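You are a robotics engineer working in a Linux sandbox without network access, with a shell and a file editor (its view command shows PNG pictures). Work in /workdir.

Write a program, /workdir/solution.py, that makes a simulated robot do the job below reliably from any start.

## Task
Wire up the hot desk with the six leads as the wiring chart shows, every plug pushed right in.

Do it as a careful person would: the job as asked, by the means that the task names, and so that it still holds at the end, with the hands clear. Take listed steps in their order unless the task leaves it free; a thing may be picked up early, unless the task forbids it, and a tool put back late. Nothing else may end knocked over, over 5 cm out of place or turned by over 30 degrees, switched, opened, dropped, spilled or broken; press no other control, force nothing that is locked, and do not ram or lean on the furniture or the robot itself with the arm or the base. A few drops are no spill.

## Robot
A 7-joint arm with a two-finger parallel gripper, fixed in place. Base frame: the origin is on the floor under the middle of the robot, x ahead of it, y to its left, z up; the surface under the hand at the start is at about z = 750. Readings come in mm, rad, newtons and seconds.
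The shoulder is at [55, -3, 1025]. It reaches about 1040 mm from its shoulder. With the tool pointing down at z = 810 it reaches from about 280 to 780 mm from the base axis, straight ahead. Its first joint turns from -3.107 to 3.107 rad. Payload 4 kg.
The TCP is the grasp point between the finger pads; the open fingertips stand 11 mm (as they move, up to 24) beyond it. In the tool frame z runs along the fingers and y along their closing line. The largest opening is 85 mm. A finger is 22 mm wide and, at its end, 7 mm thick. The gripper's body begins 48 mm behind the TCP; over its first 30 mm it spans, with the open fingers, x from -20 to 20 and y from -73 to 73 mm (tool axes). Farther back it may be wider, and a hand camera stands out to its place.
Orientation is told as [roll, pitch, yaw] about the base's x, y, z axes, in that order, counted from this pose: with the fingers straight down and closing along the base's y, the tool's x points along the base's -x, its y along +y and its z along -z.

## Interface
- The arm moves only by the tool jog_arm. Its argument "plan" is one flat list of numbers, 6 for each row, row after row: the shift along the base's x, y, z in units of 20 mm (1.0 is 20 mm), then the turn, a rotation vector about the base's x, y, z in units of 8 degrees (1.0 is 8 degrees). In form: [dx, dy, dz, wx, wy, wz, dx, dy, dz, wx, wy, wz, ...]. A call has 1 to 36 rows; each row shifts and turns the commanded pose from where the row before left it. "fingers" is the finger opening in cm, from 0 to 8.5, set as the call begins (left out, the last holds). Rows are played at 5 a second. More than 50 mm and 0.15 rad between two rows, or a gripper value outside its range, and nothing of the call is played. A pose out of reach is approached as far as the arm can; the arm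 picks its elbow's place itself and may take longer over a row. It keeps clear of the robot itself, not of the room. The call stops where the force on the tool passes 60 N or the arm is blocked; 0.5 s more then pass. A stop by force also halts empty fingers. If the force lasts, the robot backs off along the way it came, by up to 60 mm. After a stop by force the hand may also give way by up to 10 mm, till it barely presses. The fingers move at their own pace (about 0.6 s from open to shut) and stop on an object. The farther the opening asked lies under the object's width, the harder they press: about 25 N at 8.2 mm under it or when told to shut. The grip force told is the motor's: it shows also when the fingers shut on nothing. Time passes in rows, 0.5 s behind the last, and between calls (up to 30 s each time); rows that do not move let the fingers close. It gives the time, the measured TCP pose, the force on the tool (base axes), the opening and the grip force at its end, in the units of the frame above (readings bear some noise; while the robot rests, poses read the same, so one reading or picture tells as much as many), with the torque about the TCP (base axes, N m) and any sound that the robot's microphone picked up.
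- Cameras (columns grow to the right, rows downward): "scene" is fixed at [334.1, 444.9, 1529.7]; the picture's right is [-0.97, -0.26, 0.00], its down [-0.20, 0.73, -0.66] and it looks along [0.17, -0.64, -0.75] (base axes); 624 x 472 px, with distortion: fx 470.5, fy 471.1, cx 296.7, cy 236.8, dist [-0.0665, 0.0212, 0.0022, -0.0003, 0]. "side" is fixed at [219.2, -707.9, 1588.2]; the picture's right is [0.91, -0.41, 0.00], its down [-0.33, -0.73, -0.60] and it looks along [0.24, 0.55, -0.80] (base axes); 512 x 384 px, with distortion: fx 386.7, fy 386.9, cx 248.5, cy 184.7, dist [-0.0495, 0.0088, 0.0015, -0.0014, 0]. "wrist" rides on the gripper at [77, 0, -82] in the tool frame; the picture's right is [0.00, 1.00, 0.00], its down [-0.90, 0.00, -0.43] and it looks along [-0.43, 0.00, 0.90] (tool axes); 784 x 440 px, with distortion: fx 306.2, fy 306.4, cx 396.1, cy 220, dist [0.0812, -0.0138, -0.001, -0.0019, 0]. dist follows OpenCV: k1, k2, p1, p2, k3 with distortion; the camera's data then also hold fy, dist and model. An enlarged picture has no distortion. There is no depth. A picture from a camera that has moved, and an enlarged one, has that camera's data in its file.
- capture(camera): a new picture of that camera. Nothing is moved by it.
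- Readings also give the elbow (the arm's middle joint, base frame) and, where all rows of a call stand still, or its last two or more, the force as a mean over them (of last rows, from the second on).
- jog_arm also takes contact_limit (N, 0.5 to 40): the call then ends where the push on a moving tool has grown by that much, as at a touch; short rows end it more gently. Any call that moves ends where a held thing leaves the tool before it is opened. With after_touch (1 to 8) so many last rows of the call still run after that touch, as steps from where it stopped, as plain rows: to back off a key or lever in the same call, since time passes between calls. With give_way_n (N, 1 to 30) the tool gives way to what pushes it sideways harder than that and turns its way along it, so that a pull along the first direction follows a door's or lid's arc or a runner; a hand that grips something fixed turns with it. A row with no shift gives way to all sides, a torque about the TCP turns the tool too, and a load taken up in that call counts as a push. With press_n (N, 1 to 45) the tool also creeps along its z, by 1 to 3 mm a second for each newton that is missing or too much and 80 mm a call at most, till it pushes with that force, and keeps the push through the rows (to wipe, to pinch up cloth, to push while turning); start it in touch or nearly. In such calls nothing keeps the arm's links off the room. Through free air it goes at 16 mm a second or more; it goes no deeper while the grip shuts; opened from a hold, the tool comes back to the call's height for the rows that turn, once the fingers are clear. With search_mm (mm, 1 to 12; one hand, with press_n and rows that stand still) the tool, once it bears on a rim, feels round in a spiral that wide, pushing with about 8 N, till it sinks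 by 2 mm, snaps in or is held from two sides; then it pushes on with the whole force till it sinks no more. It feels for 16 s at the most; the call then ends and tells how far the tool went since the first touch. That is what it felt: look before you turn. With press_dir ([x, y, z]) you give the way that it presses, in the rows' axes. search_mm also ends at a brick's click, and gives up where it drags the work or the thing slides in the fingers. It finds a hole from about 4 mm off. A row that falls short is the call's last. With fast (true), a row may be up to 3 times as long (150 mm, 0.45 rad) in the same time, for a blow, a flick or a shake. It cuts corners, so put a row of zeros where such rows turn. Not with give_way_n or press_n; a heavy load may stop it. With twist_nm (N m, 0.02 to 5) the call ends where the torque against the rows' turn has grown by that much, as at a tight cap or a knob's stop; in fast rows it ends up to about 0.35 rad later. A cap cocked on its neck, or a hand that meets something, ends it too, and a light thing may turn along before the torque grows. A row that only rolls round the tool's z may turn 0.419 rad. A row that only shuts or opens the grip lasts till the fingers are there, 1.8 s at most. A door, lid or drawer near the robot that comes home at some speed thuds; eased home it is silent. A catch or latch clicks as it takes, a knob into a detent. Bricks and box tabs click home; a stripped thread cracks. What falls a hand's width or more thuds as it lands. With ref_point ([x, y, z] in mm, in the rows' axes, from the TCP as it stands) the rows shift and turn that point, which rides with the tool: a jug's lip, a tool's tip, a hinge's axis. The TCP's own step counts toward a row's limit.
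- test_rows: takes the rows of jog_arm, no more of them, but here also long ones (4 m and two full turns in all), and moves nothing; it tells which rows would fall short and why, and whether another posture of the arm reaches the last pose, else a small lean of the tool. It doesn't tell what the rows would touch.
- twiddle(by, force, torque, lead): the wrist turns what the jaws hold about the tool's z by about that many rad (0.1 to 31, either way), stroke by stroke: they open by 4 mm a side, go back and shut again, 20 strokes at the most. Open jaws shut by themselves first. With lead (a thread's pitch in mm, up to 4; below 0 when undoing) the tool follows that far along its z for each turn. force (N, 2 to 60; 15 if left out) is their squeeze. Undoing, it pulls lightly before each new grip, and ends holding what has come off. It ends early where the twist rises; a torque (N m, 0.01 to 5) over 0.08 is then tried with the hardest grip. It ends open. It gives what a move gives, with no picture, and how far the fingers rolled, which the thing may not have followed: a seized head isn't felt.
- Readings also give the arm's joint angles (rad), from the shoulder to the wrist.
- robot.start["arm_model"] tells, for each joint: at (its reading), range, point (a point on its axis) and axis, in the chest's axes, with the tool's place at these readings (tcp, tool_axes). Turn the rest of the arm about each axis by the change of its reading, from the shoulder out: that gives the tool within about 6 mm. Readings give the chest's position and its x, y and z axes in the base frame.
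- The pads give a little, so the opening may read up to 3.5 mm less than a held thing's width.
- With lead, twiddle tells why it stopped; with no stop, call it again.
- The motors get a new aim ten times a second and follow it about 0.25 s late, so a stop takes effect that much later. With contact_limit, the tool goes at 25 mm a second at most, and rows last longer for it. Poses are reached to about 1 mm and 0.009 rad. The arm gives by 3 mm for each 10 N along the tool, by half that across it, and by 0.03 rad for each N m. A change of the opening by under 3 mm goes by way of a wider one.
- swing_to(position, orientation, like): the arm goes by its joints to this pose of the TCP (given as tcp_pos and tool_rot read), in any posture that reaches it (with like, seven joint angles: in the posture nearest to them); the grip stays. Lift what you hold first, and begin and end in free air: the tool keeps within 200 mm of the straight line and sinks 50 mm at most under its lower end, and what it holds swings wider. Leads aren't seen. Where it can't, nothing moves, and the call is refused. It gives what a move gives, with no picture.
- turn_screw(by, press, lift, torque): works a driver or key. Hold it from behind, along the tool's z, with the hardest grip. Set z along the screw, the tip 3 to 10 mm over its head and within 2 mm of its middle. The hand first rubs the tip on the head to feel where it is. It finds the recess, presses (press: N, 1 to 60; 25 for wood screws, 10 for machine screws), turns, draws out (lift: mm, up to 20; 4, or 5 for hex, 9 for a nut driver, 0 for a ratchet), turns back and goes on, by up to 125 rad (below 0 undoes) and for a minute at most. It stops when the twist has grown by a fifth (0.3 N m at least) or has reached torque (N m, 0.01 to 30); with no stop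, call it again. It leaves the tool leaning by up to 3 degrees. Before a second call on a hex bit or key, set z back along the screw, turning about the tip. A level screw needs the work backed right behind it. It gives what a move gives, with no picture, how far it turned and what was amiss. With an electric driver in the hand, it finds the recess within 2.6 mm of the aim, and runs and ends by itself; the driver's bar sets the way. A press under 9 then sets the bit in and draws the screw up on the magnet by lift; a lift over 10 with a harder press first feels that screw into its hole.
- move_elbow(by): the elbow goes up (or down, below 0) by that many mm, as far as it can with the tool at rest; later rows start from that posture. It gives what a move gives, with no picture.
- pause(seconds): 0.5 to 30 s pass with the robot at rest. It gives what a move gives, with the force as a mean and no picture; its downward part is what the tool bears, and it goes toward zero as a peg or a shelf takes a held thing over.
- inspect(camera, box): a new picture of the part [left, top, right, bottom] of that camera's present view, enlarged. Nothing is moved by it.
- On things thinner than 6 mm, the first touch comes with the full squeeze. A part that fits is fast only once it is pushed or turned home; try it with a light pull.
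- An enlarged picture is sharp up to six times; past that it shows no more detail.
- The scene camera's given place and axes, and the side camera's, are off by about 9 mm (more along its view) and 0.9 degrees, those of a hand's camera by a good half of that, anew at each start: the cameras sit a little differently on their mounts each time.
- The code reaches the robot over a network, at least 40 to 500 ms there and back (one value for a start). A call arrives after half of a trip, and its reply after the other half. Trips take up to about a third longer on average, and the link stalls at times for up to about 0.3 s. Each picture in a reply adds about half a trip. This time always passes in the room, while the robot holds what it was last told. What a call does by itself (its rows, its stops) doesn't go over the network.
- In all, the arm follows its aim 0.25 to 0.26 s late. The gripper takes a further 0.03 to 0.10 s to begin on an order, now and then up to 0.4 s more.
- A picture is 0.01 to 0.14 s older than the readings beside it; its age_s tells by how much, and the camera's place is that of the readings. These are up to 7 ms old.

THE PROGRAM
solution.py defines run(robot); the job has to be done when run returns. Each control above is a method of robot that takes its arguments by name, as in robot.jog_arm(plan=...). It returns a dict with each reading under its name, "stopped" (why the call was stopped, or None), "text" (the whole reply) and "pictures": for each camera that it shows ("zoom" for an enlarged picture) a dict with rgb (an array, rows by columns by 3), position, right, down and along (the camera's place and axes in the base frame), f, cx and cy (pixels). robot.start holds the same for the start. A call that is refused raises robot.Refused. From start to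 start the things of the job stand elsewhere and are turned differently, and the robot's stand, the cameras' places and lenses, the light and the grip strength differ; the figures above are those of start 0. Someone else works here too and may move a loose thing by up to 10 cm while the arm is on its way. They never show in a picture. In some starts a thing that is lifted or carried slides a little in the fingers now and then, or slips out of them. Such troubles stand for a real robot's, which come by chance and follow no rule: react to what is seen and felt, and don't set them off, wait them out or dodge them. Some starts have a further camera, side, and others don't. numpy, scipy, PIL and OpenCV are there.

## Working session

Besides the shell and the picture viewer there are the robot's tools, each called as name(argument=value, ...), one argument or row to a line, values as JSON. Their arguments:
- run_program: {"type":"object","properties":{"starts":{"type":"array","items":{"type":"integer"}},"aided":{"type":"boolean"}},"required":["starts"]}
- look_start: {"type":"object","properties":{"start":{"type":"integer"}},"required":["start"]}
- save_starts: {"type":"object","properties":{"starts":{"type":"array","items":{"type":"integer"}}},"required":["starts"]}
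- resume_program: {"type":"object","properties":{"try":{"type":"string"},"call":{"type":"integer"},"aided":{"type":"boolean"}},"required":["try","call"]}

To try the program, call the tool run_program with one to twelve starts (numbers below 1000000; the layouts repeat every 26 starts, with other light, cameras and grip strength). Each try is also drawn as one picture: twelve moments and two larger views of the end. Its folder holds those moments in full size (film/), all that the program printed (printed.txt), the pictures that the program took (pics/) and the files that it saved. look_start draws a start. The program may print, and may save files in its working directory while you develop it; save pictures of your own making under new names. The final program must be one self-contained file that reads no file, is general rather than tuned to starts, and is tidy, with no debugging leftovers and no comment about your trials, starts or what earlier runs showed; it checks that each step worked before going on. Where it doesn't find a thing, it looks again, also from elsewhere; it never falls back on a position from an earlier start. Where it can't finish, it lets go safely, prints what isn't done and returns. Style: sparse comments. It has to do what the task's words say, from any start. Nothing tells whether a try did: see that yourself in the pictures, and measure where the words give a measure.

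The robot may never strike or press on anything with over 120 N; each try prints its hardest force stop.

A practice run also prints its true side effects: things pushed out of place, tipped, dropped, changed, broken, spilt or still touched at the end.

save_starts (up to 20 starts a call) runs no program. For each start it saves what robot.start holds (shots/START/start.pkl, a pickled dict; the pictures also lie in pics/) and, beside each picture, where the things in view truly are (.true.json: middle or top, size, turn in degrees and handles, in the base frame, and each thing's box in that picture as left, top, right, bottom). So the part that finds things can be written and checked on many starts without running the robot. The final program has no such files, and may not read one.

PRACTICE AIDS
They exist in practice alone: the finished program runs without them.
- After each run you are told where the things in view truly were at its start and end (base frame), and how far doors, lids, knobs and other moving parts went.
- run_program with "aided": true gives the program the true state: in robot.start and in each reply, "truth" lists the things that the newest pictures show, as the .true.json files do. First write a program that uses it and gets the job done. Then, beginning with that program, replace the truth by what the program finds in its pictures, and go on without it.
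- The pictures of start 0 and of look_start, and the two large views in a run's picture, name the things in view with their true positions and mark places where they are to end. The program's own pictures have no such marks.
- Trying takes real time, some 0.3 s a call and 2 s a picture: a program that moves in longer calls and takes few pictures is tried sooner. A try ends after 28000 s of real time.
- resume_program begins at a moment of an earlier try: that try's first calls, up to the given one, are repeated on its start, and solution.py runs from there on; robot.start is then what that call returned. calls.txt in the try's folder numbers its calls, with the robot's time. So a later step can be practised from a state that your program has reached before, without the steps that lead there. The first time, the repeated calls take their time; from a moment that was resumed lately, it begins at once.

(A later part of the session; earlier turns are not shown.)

```bash
cd /workdir; cat solution.py | head -420
```

```text
"""Wires up the hot desk: six leads, twelve plugs.

The devices' sizes and the wiring chart are written down below; where the rail of devices and the leads
are comes from the pictures. Work is done in the rail's frame: x goes into the devices' front, y runs to
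the left along it from the dock's USB socket, z is the height over the desk. Lengths are in mm, angles
in degrees.
"""
import itertools
from collections import namedtuple
from functools import cached_property, lru_cache

import cv2
import numpy as np
from scipy.ndimage import gaussian_filter1d, map_coordinates, maximum_filter1d
from scipy.optimize import least_squares
from scipy.spatial import cKDTree
from scipy.spatial.transform import Rotation

DESK_Z = 750.0
SOCKET_Z = 42.4

# body width and height, tip length, width and height, cord radius, round or not
Kind = namedtuple("Kind", "width height tip tip_w tip_h cord round")
POWER = Kind(12, 12, 10, 5.5, 5.5, 2.0, True)
NETWORK = Kind(14, 12, 13, 11.7, 8, 2.5, False)
USB = Kind(16, 10, 9, 12, 4.5, 2.0, False)
AUDIO = Kind(10, 10, 14, 3.5, 3.5, 1.75, True)
VIDEO = Kind(20, 11, 9, 14, 4.5, 2.5, False)
BODY, SLEEVE = 28.0, 10.0

# place along the rail, kind, on a white device or not
SOCKETS = {
    "PHONE NET": (395, NETWORK, False), "PHONE PC": (335, NETWORK, False),
    "OUTLET DATA": (226, NETWORK, True), "OUTLET POWER": (174, POWER, True),
    "DOCK POWER": (100, POWER, False), "DOCK LAN": (50, NETWORK, False),
    "DOCK USB": (0, USB, False), "DOCK AUDIO": (-50, AUDIO, False),
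    "DOCK VIDEO": (-100, VIDEO, False), "READER USB": (-173, USB, True),
    "SPEAKER AUDIO": (-253, AUDIO, False), "MONITOR VIDEO": (-350, VIDEO, False),
}
# the wiring chart, each lead's left socket first
CHART = {
    "black": ("OUTLET POWER", "DOCK POWER"), "blue": ("PHONE NET", "OUTLET DATA"),
    "yellow": ("PHONE PC", "DOCK LAN"), "white": ("DOCK USB", "READER USB"),
    "green": ("DOCK AUDIO", "SPEAKER AUDIO"), "red": ("DOCK VIDEO", "MONITOR VIDEO"),
}
KIND = {colour: SOCKETS[ends[0]][1] for colour, ends in CHART.items()}
COLOUR = {name: colour for colour, ends in CHART.items() for name in ends}

UP = np.array([0.0, 0.0, 1.0])
FINGERS_DOWN = np.diag([-1.0, 1.0, -1.0])


def turn(yaw=0.0, pitch=0.0, roll=0.0):
    """A positive pitch raises the x axis."""
    return Rotation.from_euler("xyz", [roll, -pitch, yaw], degrees=True).as_matrix()


def hand(yaw, lean):
    """The tool's axes with the camera behind the fingers and the wrist leaning back."""
    return turn(yaw, lean) @ FINGERS_DOWN


def heading(yaw):
    return np.array([np.cos(np.radians(yaw)), np.sin(np.radians(yaw)), 0.0])


def wrap(angle):
    return (angle + 180.0) % 360.0 - 180.0


def rotvec(matrix):
    return Rotation.from_matrix(matrix).as_rotvec()


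def rotation(vector):
    return Rotation.from_rotvec(vector).as_matrix()


def grid(xs, ys, zs):
    return np.stack(np.meshgrid(xs, ys, zs, indexing="ij"), -1).reshape(-1, 3).astype(float)


class Frame:
    """An upright frame, given in the robot's base frame."""

    def __init__(self, x=0.0, y=0.0, z=DESK_Z, yaw=0.0):
        self.origin, self.yaw, self.axes = np.array([x, y, z], float), yaw, turn(yaw)

    def from_base(self, point):
        return (np.asarray(point, float) - self.origin) @ self.axes

    def to_base(self, point):
        return np.asarray(point, float) @ self.axes.T + self.origin


class View:
    """A picture with its camera placed in a frame; mount corrects the camera's given place and axes."""

    def __init__(self, picture, frame, mount=np.zeros(6)):
        self.rgb = picture["rgb"]
        given = rotation(rotvec(np.array([picture[k] for k in ("right", "down", "along")], float).T))
        self.axes = frame.axes.T @ given @ rotation(mount[3:])
        self.eye = frame.from_base(np.array(picture["position"], float) + given @ mount[:3])
        self.focal = np.array([picture["f"], picture.get("fy", picture["f"])], float)
        self.middle = np.array([picture["cx"], picture["cy"]], float)
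        self.dist = np.array(picture.get("dist", np.zeros(5)), float)

    def project(self, points):
        """Pixels of points; those behind or far beside the camera land outside the picture."""
        c = (np.asarray(points, float) - self.eye) @ self.axes
        depth = np.maximum(c[..., 2], 1e-3)
        x, y = c[..., 0] / depth, c[..., 1] / depth
        r2 = np.minimum(x * x + y * y, 3.0)
        k1, k2, p1, p2 = self.dist[:4]
        gain = 1 + k1 * r2 + k2 * r2 * r2
        x, y = np.clip(x, -3, 3), np.clip(y, -3, 3)
        bent = np.stack([x * gain + 2 * p1 * x * y + p2 * (r2 + 2 * x * x),
                         y * gain + p1 * (r2 + 2 * y * y) + 2 * p2 * x * y], -1)
        return np.where((c[..., 2] > 1)[..., None], bent * self.focal + self.middle, -1e4)

    def sees(self, points, margin=0):
        pixels = self.project(points)
        return np.all((pixels >= margin) & (pixels <= np.array(self.rgb.shape[1::-1]) - 1 - margin), -1)

    def sample(self, image, points):
        """Values of an image of this view at a 2D array of points."""
        pixels = self.project(points).astype(np.float32)
        return cv2.remap(image, pixels[..., 0], pixels[..., 1], cv2.INTER_LINEAR)

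    @cached_property
    def grey(self):
        return self.rgb.astype(np.float32).mean(2)


def plane(corner, across, down, shape):
    rows, columns = np.mgrid[:shape[0], :shape[1]]
    return np.asarray(corner, float) + columns[..., None] * np.asarray(across) + rows[..., None] * np.asarray(down)


# ---------------------------------------------------------------- the rail

# height, x range, y range and weight of light (+) and dark (-) patches
RAIL_LOOK = [
    (0, -36, -12, -410, 460, 1.0), (0, -12, 60, 475, 510, 1.0), (0, -12, 60, -460, -425, 1.0),
    (20, 0, 18, -405, 130, -0.7), (20, 0, 18, 270, 455, -0.7),
    (84, 6, 66, 150, 250, 1.0), (84, 6, 84, -120, 120, -0.5), (84, 0, 12, -198, -148, 2.0),
    (84, 6, 84, -390, -225, -0.3), (84, 6, 100, 385, 440, -0.5),
]


def find_rail(views):
    """The rail's frame to about 2 cm, from its light and dark parts."""
    cell, corner, shape, start = 6.0, np.array([-60, -480]), (30, 170), np.array([200, -1100, 0])
    stencils = {}
    for z, x0, x1, y0, y1, weight in RAIL_LOOK:
        (i0, j0), (i1, j1) = np.round((np.array([[x0, y0], [x1, y1]]) - corner) / cell).astype(int)
        stencils.setdefault(z, np.zeros(shape, np.float32))[i0:i1, j0:j1] = weight
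    lights = []
    for view in views:
        grey = cv2.GaussianBlur(view.grey, (0, 0), 1.0)
        lights.append(np.clip((grey / np.percentile(grey, 85) - 0.6) / 0.15, -1, 1).astype(np.float32))
    flat = plane(start, [0, cell, 0], [cell, 0, 0], (150, 370))

    def best_at(yaw):
        score = 0
        for z, stencil in stencils.items():
            points = (flat + z * UP) @ turn(yaw).T
            seen = sum(view.sample(light, points) for view, light in zip(views, lights))
            score = score + cv2.matchTemplate(seen, stencil, cv2.TM_CCORR)
        i, j = np.unravel_index(score.argmax(), score.shape)
        x, y, _ = turn(yaw) @ (start + [i * cell - corner[0] - cell / 2, j * cell - corner[1] - cell / 2, 0])
        return score[i, j], yaw, x, y

    rough = max(best_at(yaw) for yaw in range(-75, 76, 3))[1]
    _, yaw, x, y = max(best_at(rough + d) for d in np.arange(-2, 2.1, 0.5))
    return Frame(x, y, DESK_Z, yaw)


def socket_stencil(kind, on_white, cell):
    fine = 4
    half = np.round(np.array([12.5, 17.0]) / cell).astype(int)
    z, y = np.abs(np.meshgrid(*[(np.arange((2 * n + 1) * fine) - ((2 * n + 1) * fine - 1) / 2) * cell / fine
                                for n in half], indexing="ij"))
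    stencil = np.where((y < 14) & (z < 10.5), 1.0, 1.15 if on_white else 0.3).astype(np.float32)
    w, h = kind.tip_w / 2 + 0.3, kind.tip_h / 2 + 0.5
    stencil[np.hypot(y, z) < w if kind.round else (y < w) & (z < h)] = 0.25
    return cv2.resize(stencil, None, fx=1 / fine, fy=1 / fine, interpolation=cv2.INTER_AREA)


def socket_place(name):
    return np.array([0.0, SOCKETS[name][0], SOCKET_Z])


def peak_offset(before, at, after):
    return (before - after) / (2 * min(before - 2 * at + after, -1e-9))


def socket_match(view, name, reach, cell):
    """How much the front looks like this empty socket, up to reach from where it is expected."""
    place = socket_place(name)
    if not view.sees(place, 12) or np.linalg.norm(place - view.eye) > 330:
        return None
    stencil = socket_stencil(*SOCKETS[name][1:], cell)
    shape = np.array(stencil.shape) + 2 * int(reach / cell)
    corner = place + np.array([0, shape[1] - 1, shape[0] - 1]) * cell / 2
    face = view.sample(view.grey, plane(corner, [0, -cell, 0], [0, 0, -cell], shape))
    return cv2.matchTemplate(face, stencil, cv2.TM_CCOEFF_NORMED)


def spot_socket(view, name, reach, cell):
    """The pixel of an empty socket that lies within reach of where it is expected, or None."""
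    score, n = socket_match(view, name, reach, cell), int(reach / cell)
    if score is None:
        return None
    i, j = np.unravel_index(score.argmax(), score.shape)
    if score[i, j] < 0.8 or not (0 < i < 2 * n and 0 < j < 2 * n):
        return None
    shift = [0, j - n + peak_offset(*score[i, j - 1:j + 2]), i - n + peak_offset(*score[i - 1:i + 2, j])]
    return view.project(socket_place(name) - np.array(shift) * cell)


def match_socket_row(pictures, frame, reach=60):
    """The frame shifted to where the whole row of sockets fits the pictures best."""
    found = []
    for ahead in range(-50, 51, 10):
        shifted = Frame(*frame.to_base([ahead, 0, 0]), frame.yaw)
        votes = np.zeros(2 * reach + 1)
        for view, name in itertools.product([View(picture, shifted) for picture in pictures], SOCKETS):
            score = socket_match(view, name, reach, 1.0)
            if score is not None:
                along = np.clip(score[reach - 14:reach + 15].max(0) - 0.6, 0, 1)
                votes += gaussian_filter1d(maximum_filter1d(along, 11), 4)
        found.append((votes.max(), ahead, reach - votes.argmax()))
    _, ahead, left = max(found)
    return Frame(*frame.to_base([ahead, left, 0]), frame.yaw)


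def calibrate(pictures, frame):
    """Fits the rail's frame and the hand camera's mounting to the sockets in several pictures.

    Returns both, and how many sightings agree with them."""
    frame = match_socket_row(pictures, frame)
    state, agreeing = np.r_[np.zeros(6), frame.origin, frame.yaw], 0

    def views_of(state):
        return [View(picture, Frame(*state[6:]), state[:6]) for picture in pictures]

    def misses(state):
        views = views_of(state)
        return np.array([(views[k].project(place) - pixel) / views[k].focal * np.linalg.norm(place - views[k].eye)
                         for k, place, pixel in seen])

    def residuals(state):
        return np.r_[misses(state).ravel(), state[:3] / 30, state[3:6] / 0.05, (state[8] - DESK_Z) * 1.5]

    for reach, cell, slack in ((22, 0.8, 3.0), (14, 0.6, 1.5), (6, 0.4, 0.5), (2, 0.25, 0.3)):
        seen = [(k, socket_place(name), spot_socket(view, name, reach, cell))
                for k, view in enumerate(views_of(state)) for name in SOCKETS]
        seen = [sighting for sighting in seen if sighting[2] is not None]
        if len(seen) < 8:
            return frame, np.zeros(6), 0
        state = least_squares(residuals, state, loss="soft_l1", f_scale=slack, x_scale="jac").x
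        agreeing = int(np.sum(np.linalg.norm(misses(state), axis=1) < 0.7))
    return Frame(*state[6:]), state[:6], agreeing


# ---------------------------------------------------------------- the leads on the desk

Plug = namedtuple("Plug", "colour centre yaw score course", defaults=[0.0, None])
DESK_FRONT, DESK_BACK, DESK_RIGHT, DESK_LEFT = -326.0, -8.0, -560.0, 600.0
CORD_HEIGHTS = np.arange(3, 47, 3.5)
SURE, LIKELY, FAINT = 0.62, 0.35, 0.22


def desk_colour(view):
    """What the bare desk would look like at each pixel."""
    points = grid(np.arange(-300, -10, 6), np.arange(DESK_RIGHT, DESK_LEFT, 6), [0])
    columns, rows = view.project(points[view.sees(points)]).astype(int).T
    seen = view.rgb[rows, columns].astype(np.float32)
    seen = seen[seen.mean(1) > 0.6 * np.percentile(seen.mean(1), 80)]
    small = cv2.resize(view.rgb, None, fx=0.25, fy=0.25, interpolation=cv2.INTER_AREA).astype(np.float32) + 1
    desk = np.broadcast_to(np.median(seen, 0), small.shape)
    for slack in (0.4, 0.2, 0.12, 0.08):
        off = np.log(small / desk)
        bare = ((np.abs(off.mean(2)) < slack) & (np.ptp(off, axis=2) < 0.15)).astype(np.float32)[..., None] + 1e-4
        blend = np.where(bare > 0.5, small, desk) * bare
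        desk = cv2.GaussianBlur(blend, (0, 0), 6) / cv2.GaussianBlur(bare, (0, 0), 6)[..., None]
    return cv2.resize(desk, view.rgb.shape[1::-1])


def tints(ratio):
    """For each lead, how much of its colour (0 to 1) is in a picture divided by the desk's colour."""
    r, g, b = cv2.split(ratio)
    top, low = np.maximum(np.maximum(r, g), b), np.minimum(np.minimum(r, g), b)
    level = np.maximum(top, 0.45)
    maps = {"red": (r - np.maximum(g, b)) / level / 0.6, "green": (g - np.maximum(r, b)) / level / 0.37,
            "blue": (b - np.maximum(r, g)) / level / 0.43, "yellow": (np.minimum(r, g) - b) / level / 0.58,
            "black": (0.6 - top) / 0.22 - 4 * np.clip(top - low - 0.1, 0, 1)}
    # in shade, white is no lighter than the desk but still a little bluer
    bluish = np.minimum((cv2.GaussianBlur(maps["blue"], (0, 0), 0.7) - 0.025) / 0.055, (low - 0.8) / 0.15)
    bluish[cv2.dilate(maps["blue"], np.ones((9, 9))) > 0.3] = 0
    maps["white"] = np.maximum((low - 1.03) / 0.15, bluish)
    return {colour: np.clip(tint * 1.15 - 0.15, 0, 1) for colour, tint in maps.items()}


@lru_cache(maxsize=None)
def plug_stencil(kind, yaw, cell, slant=(0, 0)):
    """Weights that sum a top view of a lead's colour to about 1 on a plug's body and to much less elsewhere.

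    slant is how far the plug's height drags its outline out, lengthwise and crosswise."""
    n = int(32 / cell)
    ahead, left = np.moveaxis(plane([-n * cell, -n * cell, 0], [0, cell, 0], [cell, 0, 0], (2 * n + 1,) * 2)
                              @ turn(yaw), -1, 0)[:2]

    def patch(x0, x1, y0, y1):
        soft = [np.clip(d / cell + 0.5, 0, 1) for d in (ahead - x0, x1 - ahead, abs(left) - y0, y1 - abs(left))]
        weights = np.prod(soft, 0)
        return weights / weights.sum()

    half, side = np.array([BODY, kind.width]) / 2 + np.multiply(slant, (0.6, 0.3) if kind.round else (0.7, 0.8))
    return (0.25 * patch(-half, half, -9, 2.5) + 0.6 * patch(-half, half, 2.5, side)
            + 0.15 * patch(-half - 14, -half, -9, 2) - 0.4 * patch(-half, half, side, side + 6)
            - 0.1 * patch(half, half + 10, -9, 3) - 0.25 * patch(half, half + 10, 3, side + 1)
            - 0.15 * patch(-half - 12, -half, 4.5, side + 4)).astype(np.float32)


def block(xs, ys, zs, spacing):
    return grid(*[np.linspace(low, high, int((high - low) / spacing) + 2) for low, high in (xs, ys, zs)])


def plug_parts(plug):
    """Points that fill a plug's body, its sleeve and its tip."""
    kind, half = KIND[plug.colour], BODY / 2
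    parts = (((-half, half), kind.width, kind.height), ((-half - SLEEVE, -half), 7, 7),
             ((half, half + kind.tip), kind.tip_w, kind.tip_h))
    return [plug.centre + block(xs, (-w / 2, w / 2), (-h / 2, h / 2), 5) @ turn(plug.yaw).T for xs, w, h in parts]


def covers(plug, points, length, width):
    """Whether points lie within a length and a width of a plug's centre, seen from above."""
    return np.all(np.abs((points - plug.centre) @ turn(plug.yaw))[..., :2] < [length, width], -1)


class TopView:
    """A view's tints cast on the desk, at a pixel for each millimetre."""
    CORNER = np.array([DESK_FRONT, DESK_RIGHT])

    def __init__(self, view):
        self.eye = view.eye
        shape = int(DESK_BACK - DESK_FRONT), int(DESK_LEFT - DESK_RIGHT)
        pixels = view.project(plane([*self.CORNER, 0], [0, 1, 0], [1, 0, 0], shape)).astype(np.float32)
        ratio = (view.rgb / desk_colour(view)).astype(np.float32)
        self.maps = tints(cv2.remap(ratio, pixels, None, cv2.INTER_LINEAR, borderValue=(0.9, 0.9, 0.9)))
        self.maps["any"] = np.max(list(self.maps.values()), 0)
        self.maps["seen"] = cv2.remap(np.ones(ratio.shape[:2], np.float32), pixels, None, cv2.INTER_NEAREST)

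    def cast(self, points):
        """The pixels on which points fall."""
        spread = self.eye[2] / (self.eye[2] - points[..., 2:])
        spots = self.eye[:2] + (points[..., :2] - self.eye[:2]) * spread - self.CORNER
        return np.ascontiguousarray(spots[..., ::-1], np.float32)

    def sees(self, point):
        return map_coordinates(self.maps["seen"], self.cast(point)[::-1, None], order=0)[0] > 0.5

    def rays(self, colour):
        """Points, at each of the cords' heights, that this view shows in a colour."""
        spots = np.argwhere(self.maps[colour][::2, ::2] > 0.5)[:5000] * 2 + self.CORNER
        share = CORD_HEIGHTS[:, None, None] / self.eye[2]
        return np.c_[spots, np.zeros(len(spots))] * (1 - share) + self.eye * share

    def erase(self, colours, points):
        hull = cv2.convexHull(np.round(self.cast(points)).astype(np.int32))
        for colour in colours:
            cv2.polylines(cv2.fillConvexPoly(self.maps[colour], hull, 0), [hull], True, 0, 5)


class Survey:
    """The desk in front of the rail as several views of the hand camera show it."""

    def __init__(self, views):
        self.tops = [TopView(view) for view in views]
        self.plans = {}

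    def shown(self, colour, points, covered=True):
        """How surely the two nearest views show a colour at a 2D array of points.

        With covered, another lead may hide it in one of them."""
        casts = [top.cast(points) for top in self.tops]
        own, other, seen = (np.array([cv2.remap(top.maps[name], cast, None, cv2.INTER_LINEAR)
                                      for top, cast in zip(self.tops, casts)]) for name in (colour, "any", "seen"))
        away = [np.hypot(points[..., 0] - top.eye[0], points[..., 1] - top.eye[1]) for top in self.tops]
        pair = np.argsort(np.where(seen > 0.5, away, 1e6), 0)[:2]
        own, other, seen = (np.take_along_axis(values, pair, 0) for values in (own, other, seen))
        return np.minimum(own.max(0), np.where(seen > 0.5, other if covered else own, 1).min(0))

    def cloud(self, colour):
        """Points that a colour fills."""
        rays = np.concatenate([top.rays(colour) for top in self.tops] + [np.zeros((len(CORD_HEIGHTS), 1, 3))], 1)
        points = rays[self.shown(colour, rays, covered=False) > 0.5]
        return points[np.unique(np.round(points / 1.5).astype(int) @ [1 << 24, 1 << 12, 1], return_index=True)[1]]

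    def on_plan(self, colour, spots):
        """How much of a colour is over spots on the desk, counting most for what lies low."""
        if colour not in self.plans:
            points, plan = self.cloud(colour), np.zeros_like(self.tops[0].maps["seen"])
            cells = np.clip(np.round(points[:, :2] - TopView.CORNER).astype(int), 0, np.array(plan.shape) - 1)
            np.maximum.at(plan, tuple(cells.T), np.interp(points[:, 2], [4, 10], [1, 0.7]))
            self.plans[colour] = cv2.GaussianBlur(cv2.dilate(plan, np.ones((3, 3))), (0, 0), 1.3)
        return map_coordinates(self.plans[colour], (spots - TopView.CORNER).T, order=1)

    def trace(self, plug, length):
        """The course of the cord behind a plug: for each 5 mm its x, y, heading and how well it is seen."""
        start = plug.centre[:2] - heading(plug.yaw)[:2] * (BODY / 2 + 3)
        paths, merits, bends = np.r_[start, plug.yaw, 1.0][None, None], np.zeros(1), np.arange(-12, 13, 3.0)
        for _ in range(int(length / 5)):
            yaws = (paths[:, -1, 2:3] + bends).ravel()
            parents = np.repeat(np.arange(len(paths)), len(bends))
            spots = paths[parents, -1, :2] - 5 * np.c_[np.cos(np.radians(yaws)), np.sin(np.radians(yaws))]
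            seen = self.on_plan(plug.colour, spots)
```

```bash
cd /workdir; ls runs/035_start2002 runs/035_start2002/film; ls runs/035_start2002/pics | tail -12; cat mont.py; cat runs/035_start2002/printed.txt | head -60; python3 -c "
from PIL import Image
print(Image.open('runs/035_start2002/film.png').size)"
```

```text
runs/035_start2002:
calls.txt
film
film.png
pics
printed.txt
solution.py

runs/035_start2002/film:
00_0s.png
01_37s.png
02_69s.png
03_104s.png
04_133s.png
05_176s.png
06_223s.png
07_288s.png
08_362s.png
09_477s.png
10_590s.png
11_726s.png
252_wrist.json
252_wrist.png
254_wrist.json
254_wrist.png
321_wrist.json
321_wrist.png
323_wrist.json
323_wrist.png
325_wrist.json
325_wrist.png
327_wrist.json
327_wrist.png
import sys, cv2, numpy as np
def mont(files, out, cols, scale=1.0, labels=None):
    ims=[cv2.imread(f) if isinstance(f,str) else f for f in files]
    ims=[cv2.resize(i,None,fx=scale,fy=scale,interpolation=cv2.INTER_AREA if scale<1 else cv2.INTER_CUBIC) if scale!=1 else i.copy() for i in ims]
    h=max(i.shape[0] for i in ims); w=max(i.shape[1] for i in ims)
    rows=(len(ims)+cols-1)//cols
    M=np.zeros((rows*h,cols*w,3),np.uint8)
    for k,i in enumerate(ims):
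        if i.ndim==2: i=cv2.cvtColor(i,cv2.COLOR_GRAY2BGR)
        if labels: cv2.putText(i,str(labels[k]),(4,16),cv2.FONT_HERSHEY_SIMPLEX,0.55,(0,255,255),2)
        M[k//cols*h:k//cols*h+i.shape[0],k%cols*w:k%cols*w+i.shape[1]]=i
    cv2.imwrite(out,M)
All twelve plugs are in and were pressed home.
(1280, 1000)
```

```bash
cd /workdir; sed -n 420,900p solution.py
```

```text
            seen = self.on_plan(plug.colour, spots)
            merits = merits[parents] + seen - np.tile(bends / 22, len(paths)) ** 2
            order = np.argsort(-merits)
            cells = np.round(np.c_[spots, yaws / 4][order]).astype(int) @ [1 << 24, 1 << 12, 1]
            best = order[np.sort(np.unique(cells, return_index=True)[1])[:100]]
            paths = np.concatenate([paths[parents[best]], np.c_[spots, yaws, seen][best, None]], 1)
            merits = merits[best]
        return paths[0, 1:]

    def refine(self, plug):
        """The best fit near a rough find."""
        kind, reach, middle = KIND[plug.colour], 5, plug.centre.copy()
        rays = np.array([top.eye - middle for top in self.tops]) @ turn(plug.yaw)
        slant = np.abs(rays[:, :2] / rays[:, 2:]).min(0) * kind.height / 2
        if plug.colour == "white":
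            slant, middle[2] = slant * 0, middle[2] + 0.45 * kind.height
        stencil, fits = plug_stencil(kind, 0, 1.0, tuple(np.round(slant * 2) / 2)), []
        n = len(stencil) // 2 + reach
        square = plane([-n, -n, 0], [0, 1, 0], [1, 0, 0], (2 * n + 1,) * 2)
        local = self.shown(plug.colour, square + middle)
        for yaw in plug.yaw + np.arange(-12, 13, 1.5):
            pixels = np.ascontiguousarray((square @ turn(yaw).T + n)[..., 1::-1], np.float32)
            score = cv2.matchTemplate(cv2.remap(local, pixels, None, cv2.INTER_LINEAR), stencil, cv2.TM_CCORR)
            i, j = np.array(np.unravel_index(score[1:-1, 1:-1].argmax(), (2 * reach - 1,) * 2)) + 1
            fine = np.clip([peak_offset(*score[i - 1:i + 2, j]), peak_offset(*score[i, j - 1:j + 2])], -1, 1)
            centre = plug.centre + turn(yaw) @ np.r_[fine + [i, j] - reach, 0]
            fits.append(Plug(plug.colour, centre, wrap(yaw), float(score[i, j])))
        return max(fits, key=lambda fit: fit.score)

    def judge(self, rough):
        """Fits a plug, and turns it so that its cord leaves at the back. A cord at neither or both ends scores low."""
        plug = self.refine(rough)
        both = [plug, plug._replace(yaw=plug.yaw + 180)]
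        tails = [min(self.trace(way, 55)[2:, 3].mean() / 0.6, 1) for way in both]
        if tails[1] > tails[0] + 0.2:
            plug, tails = self.refine(both[1]), tails[::-1]
        doubt = 0.5 * max(0.6 - tails[0], 0) + np.interp(plug.score, [0.55, 0.7], [0.4, 0.1]) * tails[1] ** 2
        ahead = plug.centre + heading(plug.yaw) * 45
        in_view = any(top.sees(ahead) for top in self.tops) or ahead[0] > DESK_BACK - 20
        return plug._replace(score=float(plug.score - doubt - 0.4 * (not in_view and plug.score < SURE)))

    def plugs(self, colour, count):
        """As many of a lead's likeliest loose plugs as are asked for and found, best first."""
        kind, cell, yaws, found = KIND[colour], 2.0, range(-180, 180, 10), []
        z = kind.height / 2
        corner = [DESK_FRONT, DESK_RIGHT, z + 0.45 * kind.height * (colour == "white")]
        points = plane(corner, [0, cell, 0], [cell, 0, 0], np.array(self.tops[0].maps["seen"].shape) // 2)
        top = self.shown(colour, points)
        scores = np.array([cv2.filter2D(top, -1, plug_stencil(kind, yaw, cell), borderType=cv2.BORDER_CONSTANT)
                           for yaw in yaws])
        score = scores.max(0)
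        for _ in range(12):
            i, j = np.unravel_index(score.argmax(), score.shape)
            if score[i, j] < FAINT or sum(plug.score > SURE for plug in found) >= count:
                break
            found.append(self.judge(Plug(colour, np.r_[points[i, j, :2], z], yaws[scores[:, i, j].argmax()])))
            score[covers(found[-1], points, 30, 10)] = -1
            score[max(i - 3, 0):i + 4, max(j - 3, 0):j + 4] = -1
        best = []
        for plug in sorted(found, key=lambda plug: -plug.score):
            if plug.score > FAINT and not any(covers(other, plug.centre, 45 if plug.score < SURE else 25, 9)
                                              for other in best):
                best.append(plug)
        return [plug._replace(course=self.trace(plug, 160)) for plug in best[:count]]

    def recall(self, plug):
        """A plug that was seen at the last look and is hidden now, if its cord still runs up to there and ends."""
        course, beyond = self.trace(plug, 160), self.trace(plug._replace(yaw=plug.yaw + 180), 55)
        there = course[:24, 3].mean() > 0.35 and beyond[2:, 3].mean() < 0.4
        return plug._replace(score=0.3, course=course) if there else None

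    def far_end(self, plug):
        """A guess at a lead's other plug, from where the cord behind this one is last seen; it scores 0."""
        course = self.trace(plug, 420)
        course = course[np.argmax(np.cumsum(course[:, 3] - 0.3))::-1] + [0, 0, 180, 0]
        if len(course) < 20:
            return None
        centre = np.r_[course[0, :2], KIND[plug.colour].height / 2]
        return Plug(plug.colour, centre, wrap(course[2, 2]), 0.0, course[4:36])

    def lying_on(self, plug):
        """The colours of the leads that lie across the cord behind a plug."""
        course = plug.course[:np.argmax(np.cumsum(plug.course[:, 3] - 0.3)) + 2]
        spots = np.linspace(course[:-1, :2], course[1:, :2], 5, endpoint=False).reshape(-1, 1, 2)
        around = grid(np.arange(-6, 7, 1.5), np.arange(-6, 7, 1.5), [3])
        points, near = np.pad(spots, [(0, 0), (0, 0), (0, 1)]) + around, np.linalg.norm(around[:, :2], axis=1) < 2
        top = min(self.tops, key=lambda top: abs(top.eye[1] - points[..., 1].mean()))
        seen = {colour: cv2.remap(top.maps[colour], top.cast(points), None, cv2.INTER_LINEAR) for colour in CHART}
        own = seen.pop(plug.colour)[:, near].max(1)
        hidden = own < 0.6 * np.median(own)
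        return {colour for colour, tint in seen.items() if np.sum(hidden & (tint.max(1) > 0.5)) > 1}

    def filled(self, name, sag):
        """How surely the right cord comes out of a socket, sagging by no more than so much."""
        points = grid(np.arange(-56, -43, 2), SOCKETS[name][0] + np.arange(-8, 9), 44 - np.arange(0, sag + 3, 2))
        return self.shown(COLOUR[name], points.reshape(7, -1, 3)).max(1).mean()

    def cords(self, plugs):
        """For each colour, the points that its cord fills; the plugs are erased from the views for this."""
        for top, plug in itertools.product(self.tops, plugs):
            body, sleeve, tip = plug_parts(plug)
            top.erase([plug.colour], body)
            top.erase([plug.colour], sleeve)
            top.erase(["black", "white"], tip)
        return {colour: self.cloud(colour) for colour in CHART}


# ---------------------------------------------------------------- the hand's shape

PAD, FINGERTIP, FINGER = 11.0, 23.7, 7.0
# x, y and z ranges of the rail, its devices, the phone, the speaker, the screen and the chart
FIXTURES = np.array([
    [[-4, 200], [-411, 461], [0, 20]], [[0, 200], [-395, 443], [0, 84]],
    [[30, 200], [277, 443], [0, 110]], [[5, 200], [380, 443], [0, 140]],
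    [[0, 200], [-288, -218], [0, 150]], [[90, 200], [-570, -130], [0, 700]], [[150, 400], [-570, 600], [0, 700]],
], float)


def hand_parts(opening):
    """The x, y and z ranges of the boxes that make up one half of the hand, in the tool's frame."""
    gap = opening / 2
    return np.array([((-PAD, PAD), (gap, gap + FINGER), (5, FINGERTIP)), ((-13, 13), (gap, gap + 16), (-15, 5)),
                     ((-16, 16), (gap, gap + 32), (-35, -15)), ((-20, 20), (0, 68), (-78, -45)),
                     ((-52, 45), (0, 45), (-310, -76)), ((45, 83), (0, 45), (-100, -81))])


@lru_cache(maxsize=None)
def hand_points(opening):
    half = np.vstack([block(*part, 14) for part in hand_parts(opening)])
    return np.vstack([half, half * [1, -1, 1]])


def clears_fixtures(place, axes, opening):
    """Whether the hand keeps off the fixtures and the desk."""
    points = (place + hand_points(opening) @ axes.T)[:, None]
    inside = (points > FIXTURES[..., 0] - 1.5) & (points < FIXTURES[..., 1] + 1.5)
    return not inside.all(2).any() and points[..., 2].min() > -1


def clears_points(points, place, axes, opening):
    """Whether the hand keeps off points as it comes down along its fingers and closes them."""
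    x, y, z = ((points - place) @ axes).T[..., None]
    limits = hand_parts(opening)[..., 1] + 1
    return not np.any((abs(x) < limits[:, 0]) & (abs(y) < limits[:, 1]) & (z < limits[:, 2]))


def pinch_pose(place, yaw, lean):
    """The tool's pose with the fingertips just over the desk and their front edge at a place on it."""
    sin, cos = np.sin(np.radians(lean)), np.cos(np.radians(lean))
    tcp = np.r_[place[:2], 0.8 + PAD * abs(sin) + FINGERTIP * cos] - heading(yaw) * (PAD * cos + FINGERTIP * sin)
    return tcp, hand(yaw, lean)


def tilted(place, axes, pivot, angle):
    """A pose that leans back by so much more, about a pivot."""
    spin = turn(pitch=angle)
    return pivot + spin @ (place - pivot), spin @ axes


def grasp_pose(plug, lean, back=0):
    return pinch_pose(plug.centre + heading(plug.yaw) * (BODY / 2 - 4.5 - back), plug.yaw, lean)


def room(points, half_sizes):
    """How far points keep from a rectangle round the origin, leaving out a few stray ones."""
    gaps = np.max(np.abs(points[:, :2]) - half_sizes, 1)
    return np.partition(np.r_[gaps, [99.0] * 4], 3)[3]


def finger_room(points, place, axes, opening):
    """How far points keep from the way that the fingers come down and close."""
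    return room((points - place) @ axes, [PAD, opening / 2 + FINGER])


class Hold:
    """Where a plug's centre and axes lie in the tool's frame."""

    def __init__(self, plug, place, axes):
        # the fingers centre the plug and line it up with themselves
        across = np.cross(UP, np.cross(axes[:, 1], UP))
        self.centre = (plug.centre - place) @ axes * [1, 0, 1]
        self.axes = axes.T @ turn(np.degrees(np.arctan2(-across[0], across[1])))

    def tool_pose(self, centre, yaw=0.0):
        axes = turn(yaw) @ self.axes.T
        return np.asarray(centre, float) - axes @ self.centre, axes

    def plug_centre(self, place, axes):
        return place + axes @ self.centre


# ---------------------------------------------------------------- the arm

class Arm:
    """Moves the tool and takes pictures, all in the frame that it was last given."""

    def __init__(self, robot):
        self.robot, self.reading = robot, robot.start
        self.frame, self.mount = Frame(), np.zeros(6)
        self.aim = self.base_pose()
        self.sounds = ""
        model = robot.start["arm_model"]
        joints = np.array(model["point"], float)
        self.shoulder = joints[1] + robot.start["chest position"]
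        self.hand_length = np.linalg.norm(joints[5] - model["tcp"])

    def base_pose(self):
        axes = Rotation.from_euler("xyz", self.reading["tool_rot"]).as_matrix() @ FINGERS_DOWN
        return np.array(self.reading["tcp_pos"], float), axes

    def pose(self):
        place, axes = self.base_pose()
        return self.frame.from_base(place), self.frame.axes.T @ axes

    def aimed(self):
        return self.frame.from_base(self.aim[0]), self.frame.axes.T @ self.aim[1]

    def in_posture(self):
        """Whether the elbow is up and the wrist is turned over, which is the posture that serves the whole rail."""
        joints = self.reading["joint angles"]
        return joints[1] > 0 and joints[2] > -0.8 and joints[4] > 1 and joints[5] < 0

    def stretch(self, place, axes):
        """How far the wrist is from the shoulder at this pose."""
        return np.linalg.norm(self.frame.to_base(place - axes[:, 2] * self.hand_length) - self.shoulder)

    def reaches(self, place, axes):
        return 265 < self.stretch(place, axes) < 722

    def can_follow(self, poses):
        """Whether the arm reaches all along the straight lines between poses."""
        wrists = np.array([self.frame.to_base(place - axes[:, 2] * self.hand_length) for place, axes in poses])
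        between = np.linspace(wrists[:-1], wrists[1:], 9) - self.shoulder
        return all(self.reaches(*pose) for pose in poses) and np.linalg.norm(between, axis=-1).min() > 250

    def follow(self, poses, step=48.0, wait=0, rest=0, fingers=None, **options):
        """Goes through poses in straight lines, with still rows before and after; False if it was stopped."""
        rows = [np.zeros(6)] * wait
        for place, axes in poses:
            target = self.frame.to_base(place), self.frame.axes @ axes
            shift, spin = target[0] - self.aim[0], rotvec(target[1] @ self.aim[1].T)
            count = int(np.ceil(max(np.linalg.norm(shift) / step, np.linalg.norm(spin) / min(0.14, step / 150), 1)))
            rows += [np.r_[shift / 20, np.degrees(spin) / 8] / count] * count
            self.aim = target
        rows += [np.zeros(6)] * rest
        if fingers is not None:
            options["fingers"] = float(np.clip(fingers / 10, 0, 8.5))
        for first in range(0, len(rows), 36):
            self.reading = self.robot.jog_arm(plan=np.ravel(rows[first:first + 36]).tolist(), **options)
            self.sounds += str(self.reading.get("heard", ""))
            if self.reading["stopped"] or "out of reach" in self.reading["text"]:
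                self.aim = self.base_pose()
                return False
        return True

    def move(self, place, axes=None, **options):
        return self.follow([(np.asarray(place, float), self.aimed()[1] if axes is None else axes)], **options)

    def settle(self, place, axes):
        """Corrects the aim until the tool really is at a pose."""
        for _ in range(4):
            at, turned = self.pose()
            miss, spin = place - at, rotvec(axes @ turned.T)
            if np.abs(miss[1:]).max() < 0.5 and np.linalg.norm(spin) < 0.012:
                break
            aim = self.aimed()
            self.move(aim[0] + 0.8 * miss, rotation(0.8 * spin) @ aim[1], rest=2)

    def shift(self, by, **options):
        return self.move(self.aimed()[0] + by, **options)

    def grip(self, opening):
        self.shift(np.zeros(3), rest=2, fingers=opening)

    def correct(self, place, axes, **options):
        """Like move, but reckoned from where the tool is rather than where it was sent."""
        self.aim = self.base_pose()
        return self.move(place, axes, **options)

    def swing(self, place, axes, like):
        target = self.frame.to_base(place), self.frame.axes @ axes
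        angles = Rotation.from_matrix(target[1] @ FINGERS_DOWN).as_euler("xyz")
        self.reading = self.robot.swing_to(position=target[0].tolist(), orientation=angles.tolist(), like=like)
        self.aim = self.base_pose()

    def slide_frame(self, left):
        """Takes the rail and the camera to lie so much farther to the left than was thought."""
        self.frame = Frame(*self.frame.to_base([0, left, 0]), self.frame.yaw)
        self.mount = self.mount + [left, 0, 0, 0, 0, 0]

    def picture(self, camera="wrist"):
        return self.robot.capture(camera=camera)["pictures"][camera]

    def look(self):
        return View(self.picture(), self.frame, self.mount)


# ---------------------------------------------------------------- what to do next

# with aside, shut fingers come down that far off and ease raised cords away before they open
Grip = namedtuple("Grip", "place axes width opening aside", defaults=[None])
Pull = namedtuple("Pull", "grip place axes goal")
LANE, CARRY_Z, HOVER, DRAG_Z, RAISED_Z = -85.0, 68.0, 62.0, 6.0, 18.0
LEAD_SPAN, MOST_YAW = 335.0, 120.0
NOTHING = np.zeros((0, 3))


def seat(name):
    """Where the centre of a plug is when it is right in."""
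    return socket_place(name) - [BODY / 2, 0, 0]


def seated_parts(name, cord):
    """Points that fill a seated plug and a length of its cord."""
    kind = SOCKETS[name][1]
    parts = ((BODY, kind.width / 2, kind.height / 2), (BODY + SLEEVE + cord, 3.5, 3.5))
    return socket_place(name) + np.vstack([block((-x, 0), (-y, y), (-z, z), 4) for x, y, z in parts])


def approach(hold, name):
    """Tool poses that bring a plug from over the other leads to just before its socket."""
    before = seat(name) - [SOCKETS[name][1].tip + 5, 0, 0]
    place, axes = hold.tool_pose(np.r_[before[:2], CARRY_Z])
    return [(np.r_[LANE, place[1:]], axes), (place, axes), hold.tool_pose(before)]


def carry_path(plug, hold, name, aside=None):
    """Tool poses that lift a plug over the other leads and set it before its socket."""
    starts = [plug.centre] if aside is None else [plug.centre + UP * DRAG_Z, plug.centre + UP * DRAG_Z + aside]
    out = [hold.tool_pose(centre, plug.yaw) for centre in (*starts, np.r_[starts[-1][:2], CARRY_Z])]
    return [*out, (np.r_[LANE, out[-1][0][1:]], out[-1][1]), *approach(hold, name)]


def loop_of(colour):
    """About where a lead will hang once both its plugs are in: middle, half span and depth."""
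    left, right = (SOCKETS[name][0] for name in CHART[colour])
    return (left + right) / 2, (left - right) / 2, 245 - 0.21 * (left - right)


def hindrance(colour, plug):
    """How much the finished loop of one lead would hinder the fetching of another's plug."""
    middle, half, depth = loop_of(colour)
    out = np.linspace(0, 1, 40) ** 0.6
    side = half * (1 - out ** 2.2) ** 0.7
    x, y = plug.centre[0], abs(plug.centre[1] - middle)
    distance = np.hypot(x + out * depth, y - side).min()
    travel = abs(plug.centre[1] - loop_of(plug.colour)[0])
    inside = y < np.interp(-x, out * depth, side, right=-1)
    return np.clip((45 - distance) / 27, 0, 1) + inside * (0.15 + travel / 600)


class DistanceMap:
    """How far spots on the desk are from the nearest of some points, seen from above."""

    def __init__(self, points):
        free = np.ones((int(-DESK_FRONT), int(DESK_LEFT - DESK_RIGHT)), np.uint8)
        cells = np.clip(np.round(points[:, :2] - TopView.CORNER).astype(int), 0, np.array(free.shape) - 1)
        free[tuple(cells.T)] = 0
        crowd = cv2.boxFilter(1 - free, -1, (7, 7), normalize=False)
        self.distances = cv2.distanceTransform(free | (crowd < 3), cv2.DIST_L2, 5)

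    def __call__(self, spots):
        cells = np.moveaxis(spots[..., :2] - TopView.CORNER, -1, 0)
        return map_coordinates(self.distances, cells, order=1, mode="nearest")

    def plug_room(self, kind, centres, yaws):
        """The room that the fingers would have round plugs."""
        ways = np.stack([np.cos(np.radians(yaws)), np.sin(np.radians(yaws))], -1)
        needs = ((-14, 10), (-6, 13), (4, 13), (12, 7), (BODY / 2 + kind.tip - 4, 2))
        return np.min([self(centres + ways * along) - kind.width / 2 - need for along, need in needs], 0)


class Desk:
    """What a survey found, and the ways to take hold of it."""

    def __init__(self, survey, arm, wired, tried, last_seen):
        self.arm, self.wired, self.lodged, self.plugs = arm, set(wired), [], {}
        for colour, names in CHART.items():
            empty = [name for name in names if name not in wired]
            doubtful = [name for name in names if name in wired and survey.filled(name, 6) < 0.4]
            plugs = survey.plugs(colour, len(empty + doubtful)) if empty + doubtful else []
            come_out = doubtful[:sum(plug.score > 0.5 for plug in plugs[len(empty):])]
            missing = max(len(empty) - sum(plug.score > SURE for plug in plugs), 0)
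            lodged = [name for name in empty if name in tried and survey.filled(name, 20) > 0.5][:missing]
            self.wired, self.lodged = self.wired.difference(come_out), self.lodged + lodged
            self.plugs[colour] = self.completed(survey, colour, plugs[:len(self.empty(colour))], last_seen[colour])
        self.covering = {colour: set().union(*map(survey.lying_on, plugs)) for colour, plugs in self.plugs.items()}
        self.cords = survey.cords(sum(self.plugs.values(), []))
        # the rail's foot lies in deep shadow
        self.cords["black"] = self.cords["black"][self.cords["black"][:, 0] < -16 - self.cords["black"][:, 2] * 0.7]
        self.seated = np.vstack([NOTHING] + [seated_parts(name, 0) for name in self.wired])
        self.stiff = np.vstack([NOTHING] + [seated_parts(name, 20) for name in self.wired])

    def completed(self, survey, colour, plugs, earlier):
        """The plugs found; one that is hidden or barely seen is taken from the last look, or guessed from its cord."""
        likely, faint = [[plug for plug in plugs if (plug.score > LIKELY) == high] for high in (True, False)]
        missing = len(self.empty(colour)) - len(likely)

        def gap(old):
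            return min([np.linalg.norm(old.centre - plug.centre) for plug in likely], default=np.inf)

        lost = [old for old in sorted(earlier, key=gap, reverse=True)[:missing] if old.score and gap(old) > 20]
        recalled = [plug for plug in map(survey.recall, lost) if plug]
        if len(recalled) == missing:
            return likely + recalled
        known = [plug for plug in plugs if plug.score > SURE]
        known += [Plug(colour, seat(name), 0.0) for name in CHART[colour] if name in self.wired]
        guess = survey.far_end(known[0]) if len(known) == 1 else None
        if guess is None or (faint and np.linalg.norm(guess.centre - faint[0].centre) < 50):
            return plugs
        return likely + [guess]

    def empty(self, colour):
        return [name for name in CHART[colour] if name not in self.wired and name not in self.lodged]

    def all_found(self, colour):
        return sum(plug.score > 0 for plug in self.plugs[colour]) == len(self.empty(colour))

    def others(self, plug):
        """For each colour, the points that are neither this plug nor the cord behind it."""
        found, kind = {}, KIND[plug.colour]
        for colour, points in self.cords.items():
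            off = cKDTree(plug.course[:, :2]).query(points[:, :2])[0]
            if colour == plug.colour:
                blur = 0 if plug.score > SURE else 14
                points = points[(off > 6 + 0.6 * points[:, 2]) & ~covers(plug, points, 20 + blur, blur * 1.3)]
            elif colour == "black":
                shadow = (off < 6) | covers(plug, points, BODY / 2 + SLEEVE, kind.width / 2 + 2.5)
                points = points[~shadow | (points[:, 2] > 7)]
            stubs = [seated_parts(name, 24) for name in CHART[colour] if name in self.wired]
            parts = [part for other in self.plugs[colour] if other is not plug for part in plug_parts(other)]
            found[colour] = np.vstack([points, *stubs, *parts])
        return found

    def fits(self, place, axes, opening):
        """Whether the hand can come down to this pose."""
        return (all(self.arm.reaches(at, axes) and clears_fixtures(at, axes, opening)
                    for at in (place, place - axes[:, 2] * HOVER / 2, place - axes[:, 2] * HOVER))
                and clears_points(self.seated, place, axes, opening))

    def poses(self, plug, name, backs=(0,)):
        """Poses of the hand from which a plug can be picked up, carried and put into its socket, best first."""
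        width = KIND[plug.colour].width
        for back, lean in itertools.product(backs, (15, 20, 10, 25, 30, 5, 35, 40, 44, 47)):
            pose = grasp_pose(plug, lean, back)
            hold = Hold(plug, *pose)
            home = hold.tool_pose(seat(name))
            if (abs(plug.yaw) < MOST_YAW and self.fits(*pose, width + 9) and self.arm.reaches(*home)
                    and self.arm.can_follow(carry_path(plug, hold, name)) and clears_fixtures(*home, width)):
                yield pose

    @staticmethod
    def nose_room(plug, points):
        kind = KIND[plug.colour]
        local = (points - plug.centre) @ turn(plug.yaw) - [BODY / 2 + kind.tip / 2 - 3, 0, 0]
        return room(local, [kind.tip / 2 + 3, kind.tip_w / 2])

    def way_in(self, plug, raised, place, axes):
        """The least shift of a plug that takes it and the shut fingers out from under raised cords, or None."""
        kind = KIND[plug.colour]
        near = raised[np.linalg.norm(raised[:, :2] - plug.centre[:2], axis=1) < 110]
        for aside in sorted(grid(np.arange(-32, 17, 4), np.arange(-28, 29, 4), [0]), key=np.linalg.norm):
            local = (near - plug.centre - aside) @ turn(plug.yaw) - [kind.tip / 2, 0, 0]
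            nose = plug.centre + aside + heading(plug.yaw) * (BODY / 2 + kind.tip)
            if (room(local, [BODY / 2 + kind.tip / 2, kind.width / 2]) > 1 and (aside[0] <= 0 or nose[0] < -12)
                    and finger_room(near, place + aside, axes, 2) > 2 and self.fits(place + aside, axes, kind.width)):
                return aside
        return None

    def grasp(self, plug, name, slack):
        """A grip with which the plug can go straight to its socket, or None. slack is how much may be brushed."""
        points, width, grips = np.vstack(list(self.others(plug).values())), KIND[plug.colour].width, []
        low, raised = points[points[:, 2] < RAISED_Z], points[points[:, 2] >= RAISED_Z]
        if plug.score < SURE - slack / 50 or self.nose_room(plug, low) < -slack:
            return None
        for rank, pose in enumerate(self.poses(plug, name, (0, 4, 8) if slack > 3 else (0,))):
            for opening, price in ((width + 9, 0), (width + 6, 0.8)):
                spare = min(finger_room(low, *pose, opening), 2)
                overhead = min(finger_room(raised, *pose, opening), self.nose_room(plug, raised) + 1, 2)
                if spare <= -slack or finger_room(self.stiff, *pose, opening + 10) < -0.6 * slack:
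                    continue
```

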